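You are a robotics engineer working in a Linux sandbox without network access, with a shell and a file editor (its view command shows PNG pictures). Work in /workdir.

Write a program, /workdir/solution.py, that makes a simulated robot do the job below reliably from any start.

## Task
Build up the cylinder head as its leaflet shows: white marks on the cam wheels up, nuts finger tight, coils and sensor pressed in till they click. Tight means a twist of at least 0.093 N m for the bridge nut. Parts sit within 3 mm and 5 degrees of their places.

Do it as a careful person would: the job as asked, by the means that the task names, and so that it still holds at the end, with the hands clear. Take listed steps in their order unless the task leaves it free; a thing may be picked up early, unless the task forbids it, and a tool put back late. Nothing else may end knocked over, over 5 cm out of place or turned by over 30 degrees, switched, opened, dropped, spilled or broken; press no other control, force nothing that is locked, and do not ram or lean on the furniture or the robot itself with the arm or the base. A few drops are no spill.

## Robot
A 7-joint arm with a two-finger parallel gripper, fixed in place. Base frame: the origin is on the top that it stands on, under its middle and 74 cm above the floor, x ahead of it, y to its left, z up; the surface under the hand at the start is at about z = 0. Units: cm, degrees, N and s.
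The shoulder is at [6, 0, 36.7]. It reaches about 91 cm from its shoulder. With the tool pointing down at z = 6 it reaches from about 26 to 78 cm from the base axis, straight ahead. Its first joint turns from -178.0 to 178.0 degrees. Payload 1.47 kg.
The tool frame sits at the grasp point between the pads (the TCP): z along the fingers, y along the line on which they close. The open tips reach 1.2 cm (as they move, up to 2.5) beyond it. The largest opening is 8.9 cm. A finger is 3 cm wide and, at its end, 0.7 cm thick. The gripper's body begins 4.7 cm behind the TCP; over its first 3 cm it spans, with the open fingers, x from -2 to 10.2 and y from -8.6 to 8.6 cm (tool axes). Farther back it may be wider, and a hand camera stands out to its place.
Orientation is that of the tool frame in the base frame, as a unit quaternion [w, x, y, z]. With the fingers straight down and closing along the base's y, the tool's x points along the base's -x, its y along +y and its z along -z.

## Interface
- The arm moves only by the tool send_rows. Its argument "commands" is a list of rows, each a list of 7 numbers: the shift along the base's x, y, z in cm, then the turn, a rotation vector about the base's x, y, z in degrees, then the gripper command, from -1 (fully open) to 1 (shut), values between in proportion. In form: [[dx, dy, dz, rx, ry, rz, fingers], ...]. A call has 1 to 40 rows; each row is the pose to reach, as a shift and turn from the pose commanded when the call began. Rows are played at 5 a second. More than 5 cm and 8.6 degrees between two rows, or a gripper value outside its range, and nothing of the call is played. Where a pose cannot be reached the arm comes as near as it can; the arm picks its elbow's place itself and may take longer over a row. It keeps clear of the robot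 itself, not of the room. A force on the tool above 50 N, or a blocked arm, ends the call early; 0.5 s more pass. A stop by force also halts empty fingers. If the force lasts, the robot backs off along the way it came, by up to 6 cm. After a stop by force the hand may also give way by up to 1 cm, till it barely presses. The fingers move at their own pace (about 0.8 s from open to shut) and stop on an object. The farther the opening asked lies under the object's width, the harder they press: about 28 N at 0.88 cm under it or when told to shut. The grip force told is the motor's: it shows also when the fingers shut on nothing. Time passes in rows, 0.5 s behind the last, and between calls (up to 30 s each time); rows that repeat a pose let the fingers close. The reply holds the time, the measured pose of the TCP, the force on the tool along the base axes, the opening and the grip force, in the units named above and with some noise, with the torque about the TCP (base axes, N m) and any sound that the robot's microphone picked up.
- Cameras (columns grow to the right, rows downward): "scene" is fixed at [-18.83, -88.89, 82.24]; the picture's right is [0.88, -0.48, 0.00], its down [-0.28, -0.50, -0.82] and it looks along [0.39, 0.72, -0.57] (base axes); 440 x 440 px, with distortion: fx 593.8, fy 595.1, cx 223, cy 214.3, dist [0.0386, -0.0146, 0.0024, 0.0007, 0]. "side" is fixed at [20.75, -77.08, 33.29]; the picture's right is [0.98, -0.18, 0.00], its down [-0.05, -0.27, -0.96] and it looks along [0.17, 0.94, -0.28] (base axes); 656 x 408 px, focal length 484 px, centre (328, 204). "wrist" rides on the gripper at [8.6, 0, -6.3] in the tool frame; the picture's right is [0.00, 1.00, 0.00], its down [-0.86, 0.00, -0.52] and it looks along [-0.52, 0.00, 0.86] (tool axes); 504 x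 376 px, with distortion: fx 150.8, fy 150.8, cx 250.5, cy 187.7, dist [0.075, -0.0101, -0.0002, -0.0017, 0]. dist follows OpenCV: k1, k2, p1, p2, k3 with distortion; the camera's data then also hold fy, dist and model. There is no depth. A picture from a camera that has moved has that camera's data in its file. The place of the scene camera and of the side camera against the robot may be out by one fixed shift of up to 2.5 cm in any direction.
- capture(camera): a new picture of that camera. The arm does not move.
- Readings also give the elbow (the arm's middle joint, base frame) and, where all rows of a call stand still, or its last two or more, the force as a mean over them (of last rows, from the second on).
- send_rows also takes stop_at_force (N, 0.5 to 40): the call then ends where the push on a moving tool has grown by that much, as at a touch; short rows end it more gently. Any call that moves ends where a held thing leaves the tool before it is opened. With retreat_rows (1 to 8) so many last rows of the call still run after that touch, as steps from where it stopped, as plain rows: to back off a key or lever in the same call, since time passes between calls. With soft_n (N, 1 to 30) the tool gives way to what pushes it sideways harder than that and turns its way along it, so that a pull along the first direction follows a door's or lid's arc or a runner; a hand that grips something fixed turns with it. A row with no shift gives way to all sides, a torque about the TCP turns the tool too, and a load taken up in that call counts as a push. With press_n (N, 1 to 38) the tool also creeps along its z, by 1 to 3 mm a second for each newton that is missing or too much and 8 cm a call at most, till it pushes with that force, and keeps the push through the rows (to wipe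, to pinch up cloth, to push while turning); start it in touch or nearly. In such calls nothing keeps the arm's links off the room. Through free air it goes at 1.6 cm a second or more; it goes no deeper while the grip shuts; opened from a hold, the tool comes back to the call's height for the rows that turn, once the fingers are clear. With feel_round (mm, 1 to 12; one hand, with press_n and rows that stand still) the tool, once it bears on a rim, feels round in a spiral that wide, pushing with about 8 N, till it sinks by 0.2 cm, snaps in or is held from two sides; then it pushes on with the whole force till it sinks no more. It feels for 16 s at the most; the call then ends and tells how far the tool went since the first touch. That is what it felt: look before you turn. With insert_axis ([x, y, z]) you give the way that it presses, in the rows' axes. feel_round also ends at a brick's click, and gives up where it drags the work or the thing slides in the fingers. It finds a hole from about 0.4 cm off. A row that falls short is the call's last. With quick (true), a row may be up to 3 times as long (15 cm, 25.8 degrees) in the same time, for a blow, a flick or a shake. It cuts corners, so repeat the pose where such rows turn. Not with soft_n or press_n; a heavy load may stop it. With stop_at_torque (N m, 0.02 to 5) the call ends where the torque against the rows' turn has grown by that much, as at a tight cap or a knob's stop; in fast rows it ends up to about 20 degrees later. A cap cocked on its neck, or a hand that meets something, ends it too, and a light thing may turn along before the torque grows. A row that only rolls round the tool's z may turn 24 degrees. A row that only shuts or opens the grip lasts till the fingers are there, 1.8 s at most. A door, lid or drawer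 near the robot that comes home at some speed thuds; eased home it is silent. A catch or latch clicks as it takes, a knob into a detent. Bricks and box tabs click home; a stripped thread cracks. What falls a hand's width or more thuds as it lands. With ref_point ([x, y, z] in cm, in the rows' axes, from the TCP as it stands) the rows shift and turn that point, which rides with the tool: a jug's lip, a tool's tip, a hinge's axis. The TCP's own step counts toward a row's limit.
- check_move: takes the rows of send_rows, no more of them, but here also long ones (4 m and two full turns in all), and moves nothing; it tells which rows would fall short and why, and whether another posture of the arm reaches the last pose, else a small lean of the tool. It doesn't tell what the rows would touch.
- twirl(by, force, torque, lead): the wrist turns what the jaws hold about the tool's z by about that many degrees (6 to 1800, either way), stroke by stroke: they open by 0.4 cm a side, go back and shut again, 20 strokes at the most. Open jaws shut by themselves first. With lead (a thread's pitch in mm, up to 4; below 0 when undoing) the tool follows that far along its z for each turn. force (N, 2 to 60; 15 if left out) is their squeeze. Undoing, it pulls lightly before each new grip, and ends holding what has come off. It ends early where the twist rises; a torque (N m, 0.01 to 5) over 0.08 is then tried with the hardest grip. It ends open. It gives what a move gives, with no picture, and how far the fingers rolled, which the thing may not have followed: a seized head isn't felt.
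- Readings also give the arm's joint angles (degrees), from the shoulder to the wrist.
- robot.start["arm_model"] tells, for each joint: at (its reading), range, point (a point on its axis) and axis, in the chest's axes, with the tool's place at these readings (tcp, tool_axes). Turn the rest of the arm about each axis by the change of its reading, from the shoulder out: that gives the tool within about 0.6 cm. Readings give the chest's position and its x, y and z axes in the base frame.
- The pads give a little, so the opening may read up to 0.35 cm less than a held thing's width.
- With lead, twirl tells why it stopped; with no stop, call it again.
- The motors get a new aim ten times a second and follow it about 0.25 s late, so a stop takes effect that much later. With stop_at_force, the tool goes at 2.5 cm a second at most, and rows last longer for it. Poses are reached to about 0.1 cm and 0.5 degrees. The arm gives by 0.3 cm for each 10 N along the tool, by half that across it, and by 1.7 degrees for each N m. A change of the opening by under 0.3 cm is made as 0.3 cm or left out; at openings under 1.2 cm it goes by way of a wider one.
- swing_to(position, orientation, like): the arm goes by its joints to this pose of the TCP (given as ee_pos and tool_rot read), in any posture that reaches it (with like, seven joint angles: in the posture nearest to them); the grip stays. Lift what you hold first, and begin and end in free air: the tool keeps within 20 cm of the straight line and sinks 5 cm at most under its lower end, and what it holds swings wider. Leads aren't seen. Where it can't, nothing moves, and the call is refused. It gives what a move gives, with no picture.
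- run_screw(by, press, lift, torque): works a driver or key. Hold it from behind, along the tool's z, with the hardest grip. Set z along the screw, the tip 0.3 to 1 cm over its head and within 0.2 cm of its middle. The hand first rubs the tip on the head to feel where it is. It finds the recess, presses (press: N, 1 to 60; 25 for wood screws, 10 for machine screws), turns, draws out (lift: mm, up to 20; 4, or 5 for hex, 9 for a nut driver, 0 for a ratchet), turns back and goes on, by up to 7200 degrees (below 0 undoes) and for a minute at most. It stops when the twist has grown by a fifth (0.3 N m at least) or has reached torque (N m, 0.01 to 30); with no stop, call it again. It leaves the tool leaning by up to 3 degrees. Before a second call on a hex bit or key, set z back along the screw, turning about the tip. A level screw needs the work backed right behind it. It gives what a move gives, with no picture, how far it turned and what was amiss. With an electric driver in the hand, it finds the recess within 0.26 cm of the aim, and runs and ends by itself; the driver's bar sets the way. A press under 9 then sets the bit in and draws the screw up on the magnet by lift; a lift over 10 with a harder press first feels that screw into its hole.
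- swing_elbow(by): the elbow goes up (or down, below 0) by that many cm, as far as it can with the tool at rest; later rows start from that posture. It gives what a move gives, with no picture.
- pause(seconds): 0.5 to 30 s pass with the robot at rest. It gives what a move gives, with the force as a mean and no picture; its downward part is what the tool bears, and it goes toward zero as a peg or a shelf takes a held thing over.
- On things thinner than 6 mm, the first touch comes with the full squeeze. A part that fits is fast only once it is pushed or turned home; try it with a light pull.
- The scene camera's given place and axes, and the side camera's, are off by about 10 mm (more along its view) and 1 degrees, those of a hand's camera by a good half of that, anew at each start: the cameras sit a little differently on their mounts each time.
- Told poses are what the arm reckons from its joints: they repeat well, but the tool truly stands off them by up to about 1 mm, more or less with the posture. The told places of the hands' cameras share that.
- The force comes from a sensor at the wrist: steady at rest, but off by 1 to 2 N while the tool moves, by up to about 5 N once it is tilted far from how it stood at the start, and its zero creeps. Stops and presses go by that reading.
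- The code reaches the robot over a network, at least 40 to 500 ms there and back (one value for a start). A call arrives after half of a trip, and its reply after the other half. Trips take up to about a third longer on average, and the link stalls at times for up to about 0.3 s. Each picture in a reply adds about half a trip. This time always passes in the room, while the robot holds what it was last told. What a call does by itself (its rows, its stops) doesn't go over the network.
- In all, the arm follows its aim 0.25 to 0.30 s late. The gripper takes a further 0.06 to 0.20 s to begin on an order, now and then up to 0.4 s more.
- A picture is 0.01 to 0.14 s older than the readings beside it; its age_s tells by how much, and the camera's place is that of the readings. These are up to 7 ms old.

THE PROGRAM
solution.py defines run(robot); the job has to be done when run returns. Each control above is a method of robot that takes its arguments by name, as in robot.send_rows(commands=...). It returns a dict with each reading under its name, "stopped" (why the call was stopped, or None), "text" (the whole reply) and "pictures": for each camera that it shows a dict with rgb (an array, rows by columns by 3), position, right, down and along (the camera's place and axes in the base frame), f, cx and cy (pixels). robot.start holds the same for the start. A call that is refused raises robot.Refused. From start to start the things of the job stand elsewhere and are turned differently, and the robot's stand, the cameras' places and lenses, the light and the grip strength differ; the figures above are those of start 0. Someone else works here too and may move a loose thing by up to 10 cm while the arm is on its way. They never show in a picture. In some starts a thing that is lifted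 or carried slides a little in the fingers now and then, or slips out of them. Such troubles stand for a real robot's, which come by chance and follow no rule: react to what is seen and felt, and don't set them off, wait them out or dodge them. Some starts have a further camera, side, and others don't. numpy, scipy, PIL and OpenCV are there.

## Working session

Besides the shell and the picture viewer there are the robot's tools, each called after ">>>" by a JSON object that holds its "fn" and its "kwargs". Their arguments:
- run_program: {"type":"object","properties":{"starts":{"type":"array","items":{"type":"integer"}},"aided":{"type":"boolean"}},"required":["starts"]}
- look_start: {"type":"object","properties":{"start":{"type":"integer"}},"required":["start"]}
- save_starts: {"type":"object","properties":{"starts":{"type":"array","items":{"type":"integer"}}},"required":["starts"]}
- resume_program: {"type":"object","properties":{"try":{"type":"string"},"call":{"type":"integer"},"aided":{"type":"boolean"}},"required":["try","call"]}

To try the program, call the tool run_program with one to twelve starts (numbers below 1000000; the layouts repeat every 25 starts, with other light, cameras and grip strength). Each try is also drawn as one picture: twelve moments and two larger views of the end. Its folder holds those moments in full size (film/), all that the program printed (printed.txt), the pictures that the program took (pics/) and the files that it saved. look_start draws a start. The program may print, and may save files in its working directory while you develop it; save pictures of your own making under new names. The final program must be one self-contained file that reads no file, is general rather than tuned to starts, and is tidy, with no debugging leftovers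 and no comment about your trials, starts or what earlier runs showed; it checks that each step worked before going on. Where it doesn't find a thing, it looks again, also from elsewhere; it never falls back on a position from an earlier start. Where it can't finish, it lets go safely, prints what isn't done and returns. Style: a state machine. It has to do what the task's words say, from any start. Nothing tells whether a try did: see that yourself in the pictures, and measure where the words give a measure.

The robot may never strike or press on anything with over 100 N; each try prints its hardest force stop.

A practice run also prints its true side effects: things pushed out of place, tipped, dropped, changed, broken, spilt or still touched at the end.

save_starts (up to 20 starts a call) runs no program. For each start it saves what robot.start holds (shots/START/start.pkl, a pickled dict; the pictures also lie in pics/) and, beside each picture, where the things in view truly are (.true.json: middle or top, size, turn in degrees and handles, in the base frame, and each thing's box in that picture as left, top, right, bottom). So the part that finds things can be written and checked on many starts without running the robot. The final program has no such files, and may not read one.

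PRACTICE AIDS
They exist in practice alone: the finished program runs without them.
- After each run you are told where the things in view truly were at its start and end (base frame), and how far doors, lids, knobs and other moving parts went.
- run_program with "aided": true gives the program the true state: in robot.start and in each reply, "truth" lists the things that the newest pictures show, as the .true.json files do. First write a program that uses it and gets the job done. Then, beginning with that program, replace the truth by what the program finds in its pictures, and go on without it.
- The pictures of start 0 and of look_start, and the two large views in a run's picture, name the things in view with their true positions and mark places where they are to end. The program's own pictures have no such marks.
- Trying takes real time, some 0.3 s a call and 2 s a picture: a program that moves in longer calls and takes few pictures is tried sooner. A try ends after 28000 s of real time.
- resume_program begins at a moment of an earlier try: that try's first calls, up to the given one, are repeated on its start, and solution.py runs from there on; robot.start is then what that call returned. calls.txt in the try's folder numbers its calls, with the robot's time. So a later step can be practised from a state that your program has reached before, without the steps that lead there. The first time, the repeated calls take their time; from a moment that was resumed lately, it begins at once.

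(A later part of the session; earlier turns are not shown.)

```bash
cd /workdir && ls src && wc -l src/* && cat src/80_job.py
```

```text
00_head.py
10_geometry.py
20_robot.py
30_things.py
40_view.py
50_fit.py
55_search.py
57_examine.py
60_paths.py
62_grips.py
63_scene.py
64_plans.py
65_viewpoints.py
70_arm.py
75_nut.py
80_job.py
    20 src/00_head.py
   225 src/10_geometry.py
   136 src/20_robot.py
   269 src/30_things.py
   125 src/40_view.py
   123 src/50_fit.py
   215 src/55_search.py
    94 src/57_examine.py
   166 src/60_paths.py
   275 src/62_grips.py
   105 src/63_scene.py
   290 src/64_plans.py
    58 src/65_viewpoints.py
   165 src/70_arm.py
    69 src/75_nut.py
   653 src/80_job.py
  2988 total


# ---------------------------------------------------------------------------------------------------------
# The job
# ---------------------------------------------------------------------------------------------------------

MARK_AIM, MARK_LIMIT = 1.5, 4.5
SETBACKS_PER_SEAT, PRESSES = 20, 2
MISFITS_TO_REGRIP, MISFITS_TO_DISTRUST = 3, 5  # after so many, a part is gripped anew, or its pose in the fingers is doubted
SEARCH_ROUNDS = ((18, 5), (32, 8), (200, 14))
OBLIQUE = unit(ring(1.0, 1.0, 4))
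POKES = apply(turn(Z, -90.0), np.r_[ring(0.15, 0, 6), ring(0.28, 0, 9)])  # where a tappet that meets the bore's rim is tried next


class State(Enum):
    SURVEY = auto()      # find the head and everything else, and measure the camera's mounting
    CHOOSE = auto()      # decide on the next step
    SEARCH = auto()      # look for things that are not where they were
    EXAMINE = auto()     # see which way up a part lies that was found again
    PUSH = auto()        # push a part out to where it can be gripped
    PICK = auto()        # grip a part and lift it
    CARRY = auto()       # take it over its seat or over a free spot
    SET_DOWN = auto()    # put it on the bench to grip it anew
    INSERT = auto()      # lower it into its seat
    START_NUT = auto()   # turn a nut till its thread has taken
    TIGHTEN = auto()     # run it down and tighten it
    PRESS = auto()       # press a part home
    CHECK = auto()       # see that the part sits as it should
    READ_MARKS = auto()  # see that the white marks are up; work on the head can roll the camshafts
    TURN_CAM = auto()    # turn a camshaft by its wheel
    RECOVER = auto()     # get clear after a setback
    FINISH = auto()      # clear the hand and report
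    DONE = auto()


@dataclass
class Quest:
    """A search for a kind of thing round a spot. Its area widens with each round, and it keeps its views.

    A part that was lost `over_seat` may have dropped into it. `misses` are finds that a close look did not bear out.
    """
    kind: Kind
    spot: np.ndarray
    rounds: int = 0
    over_seat: bool = False
    misses: int = 0
    area: Area = None
    views: list = field(default_factory=list)


class Job:
    def __init__(self, robot):
        self.arm, self.scene = Arm(robot), None
        self.seat = self.plan = self.way = self.grip = self.quest = self.fault = None
        self.angles = {}
        self.setbacks = self.misfits = self.presses = self.turns = 0
        self.unchecked = self.regripping = False

    def run(self, state=State.SURVEY):
        """Whatever goes wrong in a state, the arm gets clear, and the job goes on from there or ends safely."""
        while state is not State.DONE:
            log_state(self, state)
            try:
                state = getattr(self, state.name.lower())()
            except Exception as setback:
                print(f"{state.name.lower()}: {setback}")
                log_trouble(setback)
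                self.setbacks += 1
                state = State.RECOVER if self.setbacks <= SETBACKS_PER_SEAT else State.FINISH

    def fail(self, fault):
        self.fault = fault
        return State.FINISH

    # ----- getting about -----

    def arrive(self, lane, tool, load=NO_LOAD):
        """Swings to the top of a lane; tells whether the arm can go down it to the tool pose."""
        arm, obstacles = self.arm, self.scene.swing_obstacles(7.5 if len(load) else 11.0)
        over_bench = len(load) and arm.swing(lane.joints, obstacles, load, self.scene.area)
        arrived = (over_bench or arm.swing(lane.joints, obstacles, load)) and arm.reaches([*lane.stops[::-1], tool])
        self.scene.barred += [tool] * (not arrived)
        return arrived

    def arrive_at_one(self, visits):
        """Swings over the first of the visits that the arm can make, and returns that one, or None."""
        return next((visit for visit in itertools.islice(visits, 4) if self.arrive(visit.lane, visit.tool)), None)

    # ----- looking round -----

    def look_from(self, stops, obstacles):
        return [self.arm.look() for joints in tour(self.arm.joints, stops) if self.arm.swing(joints, obstacles)]

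    def look_over(self, area, known, most):
        """New views of an area of the bench, chosen to add most to the known ones."""
        blockers, points = STAND + self.scene.solids(*self.scene.loose), area.spots(3.5) + 1.5 * Z
        points = points[(clearance(points[:, None], 0.0, blockers) > 0) & (length(points - SHOULDER * X) < 88)]
        azimuth, radius = product(np.arange(-135.0, 136, 15), [30.0, 42, 54, 64])
        places = apply(turn(Z, azimuth) @ shift(radius, 0, 22), 0 * X) + SHOULDER * X
        places = places[length(places[:, None, :2] - points[:, :2]).min(1, initial=np.inf) < 16]
        obstacles = self.scene.swing_obstacles(15.0)
        choices = viewpoints(places, np.arange(0, 360, 60), obstacles)
        return self.look_from(covering_postures(choices, points, blockers, known, most), obstacles)

    def look_at_head(self):
        obstacles, stops = self.scene.swing_obstacles(14.5), []
        for yaw, side, height in zip(np.arange(0.0, 360, 45), [6, 6, -6, -6] * 2, [18.5, 24] * 4):
            places = apply(shift(*self.scene.head.pose[:3, 3]) @ turn(Z, yaw), lattice([-5, -9, -1], [side, 0, -side], height))
            stops += list(viewpoints(places, [yaw], obstacles)[:1])
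        return self.look_from(stops, obstacles)

    def close_views(self, thing, focus, directions, nearest):
        """Takes, one by one, close views of a point of a thing from those of the directions that can be had."""
        arm = self.arm
        arm.set_fingers(FULL_GAP)
        for direction in directions:
            visit = self.arrive_at_one(close_viewpoints(self.scene, thing, focus, direction, nearest))
            if visit:
                arm.descend(*visit.lane.stops[-2::-1], visit.tool)
                view = arm.look()
                arm.retreat()
                yield view

    def survey(self):
        arm, unknown = self.arm, [layer(28.0)]
        arm.go(moved(arm.pose, max(35 - arm.pose[2, 3], 0) * Z))
        azimuths = np.arange(-105.0, 106, 30) + 10 * (self.setbacks % 3)
        tools = moved(turn(Z, azimuths) @ shift(43, 0, 34) @ turn(Z, -90.0 + 60 * self.setbacks) @ POINTING_DOWN, SHOULDER * X)
        joints, costs = best_postures(tools, unknown)
        views = self.look_from(sorted(joints[np.isfinite(costs)], key=lambda q: q[0] + q[2]), unknown)
        arm.camera.balance(views)
        evidence = Evidence(views, list(STAND))
        area = bench_area(evidence)
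        leaflets = find(LEAFLET, evidence, area)
        evidence.cover([solid for leaflet in leaflets for solid in leaflet.solids])
        heads = find(HEAD, evidence, area)
        if not heads or not leaflets:
            raise Setback("the head or its leaflet was not found")
        scene = self.scene = Scene(heads[0], leaflets[0], area)
        views += self.look_at_head()
        blockers = STAND + scene.leaflet.solids
        scene.head = (find(HEAD, Evidence(views, list(blockers)), Area([scene.head.middle], 12)) or heads)[0]
        share = calibrate(scene.head, views, blockers)
        log("head", share, scene.head.pose[:2, 3], heading(scene.head.pose[:3, 0]), arm.camera.correction[:3, 3], turn_between(np.eye(4), arm.camera.correction))
        if share < 0.45:
            self.scene = None
            raise Setback("the head could not be measured")
        fit_resting(scene.leaflet, views, STAND + scene.head.solids)
        scene.area = bench_area(Evidence(views, STAND + scene.solids()))
        views += self.look_over(scene.area, views, 10)
        scene.find_missing(views, scene.area)
        log_scene(self, views)
        return State.CHOOSE

    def search(self):
        scene, quest, spots = self.scene, self.quest, self.scene.area.spots(2.0)
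        radius, count = SEARCH_ROUNDS[min(quest.rounds, len(SEARCH_ROUNDS) - 1)]
        near = spots[length((spots - quest.spot)[:, :2]) < radius]
        quest.area = Area(near, 1.0) if len(near) > 30 else scene.area
        if quest.rounds >= len(SEARCH_ROUNDS):
            self.setbacks += 4
            scene.reconsider(quest.views, quest.kind)
        self.arm.set_fingers(FULL_GAP)
        views = self.look_over(quest.area, quest.views, count)
        quest.rounds, quest.views = quest.rounds + 1, quest.views[-count:] + views
        for thing in dict.fromkeys(scene.gone(views) + scene.shifted(views, quest.area)):
            log("  gone", thing.kind.name, thing.middle)
            scene.lose(thing)
        self.note_finds(quest.kind)
        log_scene(self, quest.views)
        return State.CHOOSE if self.setbacks <= SETBACKS_PER_SEAT else State.FINISH

    def note_finds(self, sought):
        """Takes up what the quest's views show of the missing things; parts still need a close look."""
        found = self.scene.find_missing(self.quest.views, self.quest.area, sought)
        self.scene.unsure += [thing for thing in found if thing.kind in SECTIONS]

    def examine(self):
        """Looks at the part from above, and then along and across the way that it seems to lie."""
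        scene, quest = self.scene, self.quest
        thing, far = scene.unsure.pop(), quest.views
        kind, solids, nearest, upset = thing.kind, scene.solids(thing), 8.0 + thing.kind.size, thing.kind in scene.upset
        views = list(self.close_views(thing, thing.middle, [Z], nearest))
        anchor = Area([apply(thing.pose, kind.marks[0].points[0])], 2.0)
        seen = find(kind, Evidence(views + far, STAND + solids), anchor, 1, scene.perches(kind)) or [thing]
        seen = as_it_lies(seen[0], views or far, solids, upset)
        log("  first", angle_between(seen.pose[:3, 2], Z), seen.score, seen.middle - thing.middle)
        views += self.close_views(thing, seen.middle, OBLIQUE @ level_frame(seen)[:3, :3].T, nearest)
        views += far * (len(views) < 2)
        seen = as_it_lies(seen, views, solids, upset)
        log_examined(self, thing, seen, views)
        scene.loose.remove(thing)
        colours, clear_from_afar = Evidence(views, STAND + solids).bears_out(seen), thing.score > STOCK[kind][1]
        if seen.score * max(colours, 0.33) > (0.12 if clear_from_afar else 0.2) and has_room(seen, STAND + solids):
            scene.loose.append(replace(seen, examined=True))
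            return State.CHOOSE
        scene.mistaken.append(thing)
        quest.misses += 1
        if quest.misses % 2:
            self.note_finds(kind)
        if not scene.unsure:
            quest.views, quest.rounds = [], min(quest.misses // 2, len(SEARCH_ROUNDS) - 1)
        raise Setback(f"no {kind.name} is where one seemed to be")

    def look_for(self, thing, reason):
        """Has a loose thing looked for anew."""
        self.scene.lose(thing)
        self.quest = Quest(thing.kind, thing.middle)
        raise Setback(f"the {thing.kind.name} {reason}")

    def confirm(self, thing, views):
        """Measures a part that is about to be touched. Unless it was just examined, it has to be in sight and match well."""
        solids = STAND + self.scene.solids(thing)
        log_before = thing.middle
        edges = fit_resting(thing, views, solids, settled=True)
        if edges is None and thing.examined:
            return
        edges, colours = edges or 0.0, Evidence(views, solids).bears_out(thing)
        log("  confirm", edges, colours, thing.middle, thing.middle - log_before, log_truth(self, thing))
        if edges < 0.22 or not thing.examined and (colours < 0.4 or edges < (0.5 if thing.kind in (TAPPET, NUT) else 0.3)):
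            self.look_for(thing, "is not where it was")

    def locate_head(self, views):
        """The head's pose as the views show it round the seat, or as it was if they do not tell."""
        scene, head = self.scene, self.scene.assembly()
        held = placed(self.seat.kind.solids, views[-1].tool @ inverse(self.grip.tool)) if self.grip else []
        blockers = STAND + scene.solids(scene.head, *scene.fitted.values()) + held
        edges = fit_edges(head, views, [0.25, 0.25, 0.2, 0, 0, 0.3], shift(*(head.pose @ self.seat.pose)[:3, 3]), blockers)
        log("  head", edges, (head.pose @ self.seat.pose - scene.head.pose @ self.seat.pose)[:3, 3], log_truth(self, scene.head))
        return head.pose if (edges or 0.0) > 0.3 else scene.head.pose

    # ----- deciding -----

    def choose(self):
        scene, quest = self.scene, self.quest
        self.seat = next((seat for seat in SEATS if seat not in scene.fitted), None)
        if self.seat is None:
            return State.FINISH
        if scene.unsure:
            return State.EXAMINE
        if quest and quest.over_seat and scene.missing(quest.kind) and max(quest.rounds, quest.misses) >= len(SEARCH_ROUNDS):
            self.quest = None
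            self.count_as_fitted()
            return State.CHECK
        if quest and (not quest.rounds or scene.missing(quest.kind) and quest.rounds < len(SEARCH_ROUNDS)):
            return State.SEARCH
        if not scene.parts(self.seat.kind):
            if not quest or quest.kind is not self.seat.kind:
                self.quest = Quest(self.seat.kind, scene.head.middle, len(SEARCH_ROUNDS) - 1)
            return State.SEARCH
        clearing = self.seat.kind is INLET_CAM and self.setbacks < SETBACKS_PER_SEAT / 2 and clearing_step(scene)
        self.quest, self.plan = None, clearing or plan_for(scene, self.seat, self.regripping)
        if self.plan is None:
            self.setbacks += 4
            scene.barred.clear()
            self.look_for(scene.parts(self.seat.kind)[0], "cannot be taken to its seat")
        log_plan(self)
        return State.PICK if isinstance(self.plan, Transfer) else State.PUSH

    # ----- taking parts -----

    def approach(self, thing, lane, tool):
        """Goes down the lane to just short of a part, and returns the tool pose that suits where it is seen to be."""
        held_as, views = inverse(thing.pose) @ tool, [self.arm.look()]
        self.confirm(thing, views)
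        for other in self.scene.gone(views) if not self.setbacks else ():
            if length(other.middle - thing.middle) < 16 + other.kind.size:
                self.quest = Quest(other.kind, other.middle)
                raise Setback(f"the {other.kind.name} seems to have been moved")
        tool, planned = thing.pose @ held_as, tool
< truncated lines 305-384 >
..._between(np.eye(4), error)) > 5

    def carry(self):
        arm, plan, thing = self.arm, self.plan, self.plan.thing
        self.look_at_grip()
        if self.has_slid():
            plan.grip = replace(self.grip, fits=can_fit(thing.kind, self.grip.tool))
        for _ in range(6):
            if not plan.end.way(plan.grip) or not plan.stage and (not plan.grip.fits or self.misfits >= MISFITS_TO_REGRIP):
                thing.pose = arm.pose @ inverse(self.grip.tool)
                detour = staged_transfer(self.scene, thing, None, [plan.grip], None)
                if detour is None:
                    break
                plan.end, plan.stage = detour.end, detour.stage
            self.way = plan.end.way(plan.grip)
            if self.arrive(self.way.loaded, self.way.tool, load_of(thing.kind, self.grip)):
                return State.SET_DOWN if plan.stage else State.INSERT
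            plan.end.reject(plan.grip)
        raise Setback(f"no place was found for the {thing.kind.name}")

    # ----- putting parts down and in -----

    def let_go(self):
        """Opens the fingers, and keeps the empty hand's lane as the way back."""
        arm, self.grip = self.arm, None
        off = (arm.pose[:3, 3] - self.way.tool[:3, 3]) * [1, 1, 0]
        arm.trail = [moved(stop, off) for stop in self.way.empty.stops[::-1]]
        arm.set_fingers(self.way.opening)

    def count_as_fitted(self):
        self.scene.fitted[self.seat] = Thing(self.seat.kind, self.scene.head.pose @ self.seat.pose)
        self.unchecked, self.presses, self.turns = True, 0, 0

    def leave_in_seat(self):
        self.count_as_fitted()
        self.let_go()
        self.arm.retreat()

    def lower_by_feel(self, *stops):
        """Lowers the hand through the stops and on down, till it or what it holds touches."""
        self.arm.trail.append(self.arm.pose)
        self.arm.feel(*stops, moved(stops[-1], -stops[-1][2, 3] * Z), force=3, step=0.15)

    def lower_to_stage(self):
        arm, way, stage = self.arm, self.way, self.plan.stage
        arm.descend(*[moved(stop, 1.0 * Z) for stop in way.loaded.stops[-2::-1]])
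        self.look_at_grip()
        goal = way.part @ self.grip.tool
        goal = moved(goal, max((0.1 if stage.height else -0.3) - hand_room(goal, way.opening, [BENCH]), 0) * Z)
        arm.align(moved(goal, 1.2 * Z))
        if arm.feel(moved(goal, (0.0 if stage.height else -0.6) * Z), force=3, step=0.12) and arm.pose[2, 3] > goal[2, 3] + 0.9:
            raise Setback("the spot for setting the part down is taken")
        log("  down", arm.pose[:3, 3] - goal[:3, 3], arm.stopped)

    def set_down(self):
        arm, way, stage, kind = self.arm, self.way, self.plan.stage, self.plan.thing.kind
        thing, distrusted = Thing(kind, moved(way.part, -stage.height * Z), stage.rest), self.misfits >= MISFITS_TO_DISTRUST
        try:
            if distrusted:
                self.lower_by_feel(*way.loaded.stops[::-1])
            else:
                self.lower_to_stage()
        except Setback:
            self.scene.lost.append(thing)
            self.plan.end.ways[self.plan.grip], self.misfits = None, self.misfits + 2
            raise
        self.scene.loose.append(thing)
        stood_up = kind is TAPPET and self.plan.start.pose[2, 2] < 0.9  # its two ends are told apart best from above
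        if distrusted or stood_up or stage is not stages_of(kind)[0]:
            self.scene.lose(thing)
            self.scene.upset.add(kind)
            self.quest = Quest(kind, thing.middle)
        self.setbacks, self.regripping = self.setbacks + 1, True
        if stage.on_edge:
            self.grip = None
            arm.set_fingers(arm.gap + SNUG)
            arm.go(moved(arm.pose, 0.1 * Z - 2.0 * unit(arm.pose[:3, 2] * [1, 1, 0])), step=0.15)
        self.let_go()
        arm.retreat()
        return State.CHOOSE

    def insert(self):
        arm, way, seat = self.arm, self.way, self.seat
        views = [self.look_at_grip()]
        if not self.has_slid():
            arm.descend(*way.loaded.stops[-2::-1])
            views.append(self.look_at_grip())
        self.misfits += 1
        if self.has_slid() or self.misfits > MISFITS_TO_DISTRUST:
            raise Setback(f"the {seat.kind.name} slid in the fingers")
        goal = self.locate_head(views) @ inverse(self.scene.head.pose) @ way.part @ self.grip.tool
        arm.align(moved(goal, (seat.entry - seat.release + 0.5) * Z))

        idle, (force, step) = arm.force[2], (4, 0.07) if seat.kind is NUT else (9, 0.1)
        highest = 0.85 if seat.clicks else 0.45  # a part that stops above this has met a rim

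        def height():
            return arm.pose[2, 3] - goal[2, 3]

        def lower():
            depth = height() + (0.0 if seat.kind is TAPPET else 0.9)
            return arm.feel(moved(arm.pose, -depth * Z), force=force, step=step) or arm.force[2] > idle + 2.5

        touched = lower()
        log("  lowered", touched, height(), arm.force, arm.gap)
        for offset in POKES if seat.kind is TAPPET else ():
            if height() > highest and self.holds():
                arm.go(moved(arm.pose, 0.3 * Z))
                arm.align(moved(goal, offset + height() * Z))
                lower()
                log("  poked", offset, height(), arm.force)
        if height() > highest and self.holds() and seat.kind not in (TAPPET, NUT):
            arm.stand(6, press_n=5, insert_axis=[0, 0, -1], feel_round=5)
            log("  felt round", height(), arm.pose[:2, 3] - goal[:2, 3], arm.force, arm.stopped)
            touched = height() < highest or lower()
            log("  lowered", touched, height(), arm.force, arm.gap)
        arm.trail.append(moved(arm.pose, 2.0 * Z))
        if height() > highest or not self.holds() or not touched and seat.kind is not TAPPET:
            raise Setback(f"the {seat.kind.name} did not go in")
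        if seat.kind is NUT:
            return State.START_NUT
        self.leave_in_seat()
        return State.PRESS if seat.clicks and not arm.clicked else State.CHECK

    def nut_axis(self):
        return apply(self.arm.pose @ inverse(self.grip.tool), 0 * X)

    def start_nut(self):
        """Turns the nut back a little and then on, under a light push, till a light pull no longer lifts it."""
        arm, touching = self.arm, self.arm.pose
        low, high = turning_room(touching, arm.joints, self.nut_axis(), NUT_OPENING, self.scene.obstacles())
        for offset in np.r_[[0 * X], ring(0.2, 0, 4)]:
            start = moved(touching, offset)
            if offset.any():
                arm.align(moved(start, 0.5 * Z))
                arm.feel(moved(start, -0.5 * Z), force=3, step=0.12)
            for angle in (max(min(-25, high - 60), low), 60.0):
                arm.sweep(circled(arm.pose, self.nut_axis(), np.linspace(0, angle, 9)), press_n=3, insert_axis=[0, 0, -1])
            arm.go(moved(arm.pose, 0.1 * Z))
            log_before = arm.pose[2, 3]
            taken = arm.feel(moved(arm.pose, 0.5 * Z), force=3, step=0.08)
            log("  thread", taken, log_before - touching[2, 3], arm.pose[2, 3] - touching[2, 3], arm.force, arm.gap)
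            if not self.holds():
                break
            if taken:
                arm.go(moved(arm.pose, -0.1 * Z))
                return State.TIGHTEN
        raise Setback("the nut's thread did not take")

    def tighten(self):
        strokes, self.fault = Strokes(self.arm, self.nut_axis(), self.scene.obstacles()), "a nut is not tight"
        log("  room", strokes.low, strokes.high, self.arm.joints)
        try:
            if strokes.tighten():
                self.fault = None
            self.arm.set_fingers(NUT_OPENING)
            strokes.go(0.0)
        finally:
            self.leave_in_seat()
        return State.CHECK

    @contextmanager
    def holding(self, thing, play):
        """Grips a fitted part for a while; before and after, the fingers stand open by `play` more than its width."""
        arm, opening = self.arm, SEATED_SECTIONS[thing.kind].width + play
        arm.set_fingers(opening)
        visit = self.arrive_at_one(holds_in_seat(self.scene, thing, opening))
        if not visit:
            raise Setback(f"the {thing.kind.name} is out of reach")
        arm.descend(*visit.lane.stops[-2::-1], visit.tool)
        arm.align(visit.tool)
        try:
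            arm.set_fingers(0.0)
            log("  holding", arm.gap, arm.force, angle_between(visit.tool[:3, 2], -Z))
            yield
        finally:
            arm.set_fingers(opening)
        arm.retreat()

    def press(self):
        """A part that snaps in is pushed by the pads, which cushion the snap; by the tips only if the pads slide on it."""
        arm, seat, thing = self.arm, self.seat, self.scene.fitted[self.seat]
        self.presses += 1
        if seat.clicks and self.presses <= PRESSES:
            with self.holding(thing, WIDE):
                arm.press(47)
            return State.CHECK
        top = thing.middle + (thing.kind.middle[2] + seat.release + 0.4) * Z
        arm.set_fingers(0.0)
        touch = self.arrive_at_one(touches(self.scene, thing, top[None], -0.6 * Z, tool_turns(() if seat.clicks else LEANS)))
        if not touch:
            raise Setback(f"the {thing.kind.name} is out of reach")
        arm.descend(*touch.lane.stops[-2::-1], moved(touch.tool, 1.5 * Z))
        if arm.feel(moved(touch.tool, -1.5 * Z), force=3, step=0.1):
            log("  top", arm.pose[2, 3] - touch.tool[2, 3], arm.force)
            arm.press(47 if seat.clicks else 10)
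        arm.retreat()
        return State.CHECK

    # ----- checking -----

    def seen_in_seat(self, views):
        """The newly fitted part as the views show it, scored by its edges, and how far it stands above its seat."""
        thing, frame = self.scene.fitted[self.seat], self.locate_head(views) @ self.seat.pose
        seen, roll = Thing(thing.kind, frame, Rest(frame, (0.2, 1, 1), STUDS[0, 2])), 10 * (thing.kind in CAMS)
        seen.score = fit_edges(seen, views, [0.08 + roll / 50, 0.08, 0.7, roll, 0, 0], frame, STAND + self.scene.solids(thing)) or 0.0
        log("  check", len(views), seen.score, (inverse(frame) @ seen.pose)[:3, 3], turn_between(np.eye(4), inverse(frame) @ seen.pose)[0], log_truth(self, thing))
        return seen, seen.pose[2, 3] - frame[2, 3]

    def check(self):
        scene, seat, thing = self.scene, self.seat, self.scene.fitted[self.seat]
        seen, height = self.seen_in_seat([self.arm.look()])
        if seen.score < 0.6 or abs(height) > 0.3 or self.fault:
            top = thing.middle + 0.8 * thing.kind.middle[2] * Z
            views = self.close_views(thing, top, OBLIQUE @ scene.head.pose[:3, :3].T, 8.0 + min(thing.kind.size, 6))
            views = list(itertools.islice(views, 2))
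            seen, height = self.seen_in_seat(views) if views else (seen, height)
            log_views(self, "check", views)
        if seen.score < 0.3:
            del scene.fitted[seat]
            scene.upset.add(thing.kind)
            self.unchecked, self.fault, self.quest = False, None, Quest(thing.kind, thing.middle)
            raise Setback(f"the {thing.kind.name} is not in its seat")
        if self.fault:
            return State.FINISH
        home = self.arm.clicked and height < 0.9 if seat.clicks else height < 0.3
        if not home and self.presses < PRESSES * (1 + seat.clicks) and thing.kind not in (NUT, *CAMS):
            return State.PRESS
        if not home and (seat.clicks or height > 0.55):
            return self.fail(f"a {thing.kind.name} is not home")
        return State.READ_MARKS

    def read_marks(self):
        scene, self.angles = self.scene, {}
        cams = [thing for thing in scene.fitted.values() if thing.kind in CAMS]
        if cams:
            focus = np.mean([apply(cam.pose, [-12.2, 0, 1.0]) for cam in cams], 0)
            directions = unit(lattice([-1, -0.5], [0, -0.5, 0.5], 1.2)) @ scene.head.pose[:3, :3].T
            for view in self.close_views(cams[0], focus, directions, 13.0):
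                angles = {cam: mark_angle(cam, view, STAND + scene.solids(cam)) for cam in cams}
                self.angles = {cam: angle for cam, angle in angles.items() if angle is not None} | self.angles
                if len(self.angles) == len(cams):
                    break
        worst = max(map(abs, self.angles.values()), default=0.0)
        if worst > MARK_AIM and self.turns < (20 if worst > MARK_LIMIT else 4):
            return State.TURN_CAM
        if worst > MARK_LIMIT:
            return self.fail("a white mark is not up")
        self.setbacks, self.regripping, self.unchecked = 0, False, False
        return State.CHOOSE

    def turn_cam(self):
        arm, cam = self.arm, max(self.angles, key=lambda cam: abs(self.angles[cam]))
        self.turns += 1
        with self.holding(cam, NARROW):
            angle = mark_angle(cam, arm.look(), STAND + self.scene.solids(cam))
            angle = np.clip(self.angles[cam] if angle is None else angle, -12, 12)
            arm.go(cam.pose @ turn(X, -angle) @ inverse(cam.pose) @ arm.pose)
            arm.rest()
        return State.READ_MARKS

    # ----- getting clear -----

    def recover(self):
        arm, scene = self.arm, self.scene
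        if self.grip:
            arm.rest(1.0)
            if not self.holds():
                kind, spot = self.plan.thing.kind, arm.pose[:3, 3]
                near = length(spot[:2] - (scene.head.pose @ self.seat.pose)[:2, 3]) < 3 + kind.size
                scene.upset.add(kind)
                self.grip, self.quest = None, Quest(kind, spot, over_seat=near and kind is self.seat.kind and kind is not NUT)
        arm.retreat()
        if scene is None:
            return State.SURVEY
        if self.grip:
            return State.CARRY
        higher = moved(arm.pose, max(HOVER_HEIGHT + 3 - arm.pose[2, 3], 0) * Z)
        if hand_room(along([arm.pose, higher], 1.2), arm.gap, scene.obstacles()).min() > 0 and arm.reaches([higher]):
            arm.go(higher)
        return State.CHECK if self.unchecked else State.CHOOSE

    def finish(self):
        arm = self.arm
        with suppress(Exception):
            arm.retreat()
            if self.grip:
                self.misfits = np.inf
                self.carry()
                self.set_down()
        with suppress(Exception):
            if self.grip:
                self.lower_by_feel(arm.pose)
                arm.set_fingers(self.grip.width + WIDE)
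            arm.retreat()
            arm.go(moved(arm.pose, max(30 - arm.pose[2, 3], 0) * Z))
        left = [seat.kind.name for seat in SEATS if not self.scene or seat not in self.scene.fitted]
        undone = [self.fault] * bool(self.fault) + ["not fitted: " + ", ".join(left)] * bool(left)
        print("Not done: " + "; ".join(undone) if undone else "The cylinder head is built up.")
        return State.DONE


def run(robot):
    Job(robot).run()
```

```bash
cd /workdir && cat src/63_scene.py && cat runs/056_start349/printed.txt runs/056_start350/printed.txt runs/056_start356/printed.txt | cut -c1-200 | uniq -c
```

```text
# ---------------------------------------------------------------------------------------------------------
# What is known of the bench
# ---------------------------------------------------------------------------------------------------------

class Scene:
    """The head, the leaflet, the loose things and the parts that are fitted.

    Things that are `lost` are kept clear of till they turn up again. `unsure` are finds that still need a close
    look, and `mistaken` those that it has not borne out since the last pick. `pushes` are those tried so far, and
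    `picks` the spots at which a grip has been tried. Parts of the kinds in `upset` have fallen or been let go unseen.
    `barred` are tool poses that the arm could not get to.
    """

    def __init__(self, head, leaflet, area):
        self.head, self.leaflet, self.area = head, leaflet, area
        self.loose, self.fitted, self.lost, self.unsure = [], {}, [], []
        self.mistaken, self.pushes, self.picks, self.barred, self.upset = [], [], [], [], set()

    def solids(self, *without):
        things = [self.head, self.leaflet, *self.loose, *self.fitted.values()]
        return [solid for thing in things if thing not in without for solid in thing.solids]

    def obstacles(self, *without):
        """The things' solids, those of lost things, and the wall behind the leaflet."""
        wall = box((-40, -18.5), (-150, 150), (0, 150)).at(self.leaflet.pose)
        return self.solids(*without) + [solid for thing in self.lost for solid in thing.solids] + [wall]

    def swing_obstacles(self, height):
        """For swings, the space over the bench counts as taken up to a height."""
        return self.obstacles() + [layer(height)]

    def assembly(self):
        """The head and its fitted parts as one thing. The bridges sit exactly enough to aim by."""
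        solids = [solid for seat in self.fitted for solid in placed(seat.kind.solids, seat.pose)]
        outlines = [solid for seat in self.fitted if seat.kind is BRIDGE for solid in placed(BRIDGE.outlines, seat.pose)]
        return Thing(replace(HEAD, solids=HEAD.solids + solids, outlines=HEAD.outlines + outlines), self.head.pose, self.head.rest)

    def parts(self, kind):
        return [thing for thing in self.loose if thing.kind is kind]

    def perches(self, kind):
        """The rests on top of other things in which a part is looked for, once one of its kind has been upset.

        The board's holes would pass for nuts, and on the head only a part with a colour of its own shows.
        """
        slabs = self.parts(TRAY) + self.parts(BOARD) * (kind is not NUT)
        rests = [replace(rest, pose=moved(rest.pose, 2 * slab.middle[2] * Z), perch=slab)
                 for slab in slabs for rest in kind.rests if not rest.enclosed]
        if kind in (*CAMS, COIL, SENSOR):
            rests += [Rest(shift(z=height) @ turn(Y, pitch) @ kind.rests[0].pose, (1.0, 0, 5), perch=self.head)
                      for height, pitch in itertools.product((7.5, 9.5, 11.5), spread(-20, 12, 8))]
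        return rests if kind in self.upset else []

    def missing(self, kind):
        return STOCK[kind][0] - len(self.parts(kind)) - sum(seat.kind is kind for seat in self.fitted)

    def tries_at(self, thing):
        """How often a grip has been tried where the thing lies."""
        return sum(length(spot - thing.middle) < 1.5 for spot in self.picks)

    def gone(self, views):
        """The loose things that the views show to be no longer there."""
        return [thing for thing in self.loose if is_gone(thing, views, STAND + self.solids(thing))]

    def shifted(self, views, area):
        """The loose things in the area whose edges the views do not show where they were."""
        def matches(thing):
            edges = fit_edges(Thing(thing.kind, thing.pose), views, [0.15, 0.15, 0, 0, 0, 0], None, STAND + self.solids(thing))
            return edges is None or edges > 0.25

        return [thing for thing in self.loose if views and area.depth(thing.middle) > -thing.kind.size and not matches(thing)]

    def lose(self, thing):
        self.loose.remove(thing)
        self.lost.append(thing)

    def reconsider(self, views, kind):
        """Gives up parts that are thought to lie where the views clearly show one of the kind."""
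        self.mistaken = []
        others = [thing for thing in self.loose if thing.kind in SECTIONS and thing.kind is not kind and not thing.examined]
        for found in find(kind, Evidence(views, STAND + self.solids(*others)), self.area, max(self.missing(kind), 0)):
            for other in others:
                likelier = found.score > max(STOCK[kind][1], other.score - 0.05)
                if likelier and other in self.loose and not has_room(found, other.solids, 0.5):
                    self.lose(other)

    def find_missing(self, views, area, sought=None):
        """Adds the missing things that the views show, and returns them. For the `sought` kind a faint likeness will do."""
        evidence, added = Evidence(views, STAND + self.solids()), []
        for kind, (_, least) in STOCK.items():
            wrong = [thing.middle for thing in self.mistaken if thing.kind is kind]
            found = find(kind, evidence, area, self.missing(kind) + len(wrong), self.perches(kind)) if self.missing(kind) else []
            found = [thing for thing in found if thing.score > (0.33 if kind is sought else least)
                     and all(length(thing.middle - spot) > 1.5 for spot in wrong)]
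            for thing in found[:self.missing(kind)]:
                self.loose.append(thing)
                added.append(thing)
                evidence.cover(thing.solids)
                alike = sorted((lost for lost in self.lost if lost.kind is kind), key=lambda lost: length(lost.middle - thing.middle))
                self.lost = [lost for lost in self.lost if lost not in alike[:1]]
        for thing in added:
            settle(thing, STAND + self.solids(thing))
        return added
      1 pick: the tappet is not where it was
      1 pick: the arm was stopped: stopped in row 4: the held thing left the tool; the commanded pose is now the measured one
      1 carry: the arm was stopped: the held thing left the tool; the commanded pose is now the measured one
      1 examine: no nut is where one seemed to be
      1 pick: the nut lies differently
      1 choose: the nut cannot be taken to its seat
      1 examine: no nut is where one seemed to be
     14 choose: zero-size array to reduction operation maximum which has no identity
      1 Not done: not fitted: nut, coil, coil, sensor
      1 carry: the arm was stopped: the held thing left the tool; the commanded pose is now the measured one
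      1 pick: the arm was stopped: stopped in row 5: the held thing left the tool; the commanded pose is now the measured one
      1 pick: the tappet is not where it was
      1 carry: the arm was stopped: the held thing left the tool; the commanded pose is now the measured one
      7 examine: no sensor is where one seemed to be
      1 Not done: not fitted: sensor
      1 pick: the arm was stopped: stopped in row 4: the held thing left the tool; the commanded pose is now the measured one
     15 insert: the bridge did not go in
      1 Not done: not fitted: bridge, bridge, nut, nut, nut, nut, coil, coil, sensor
```

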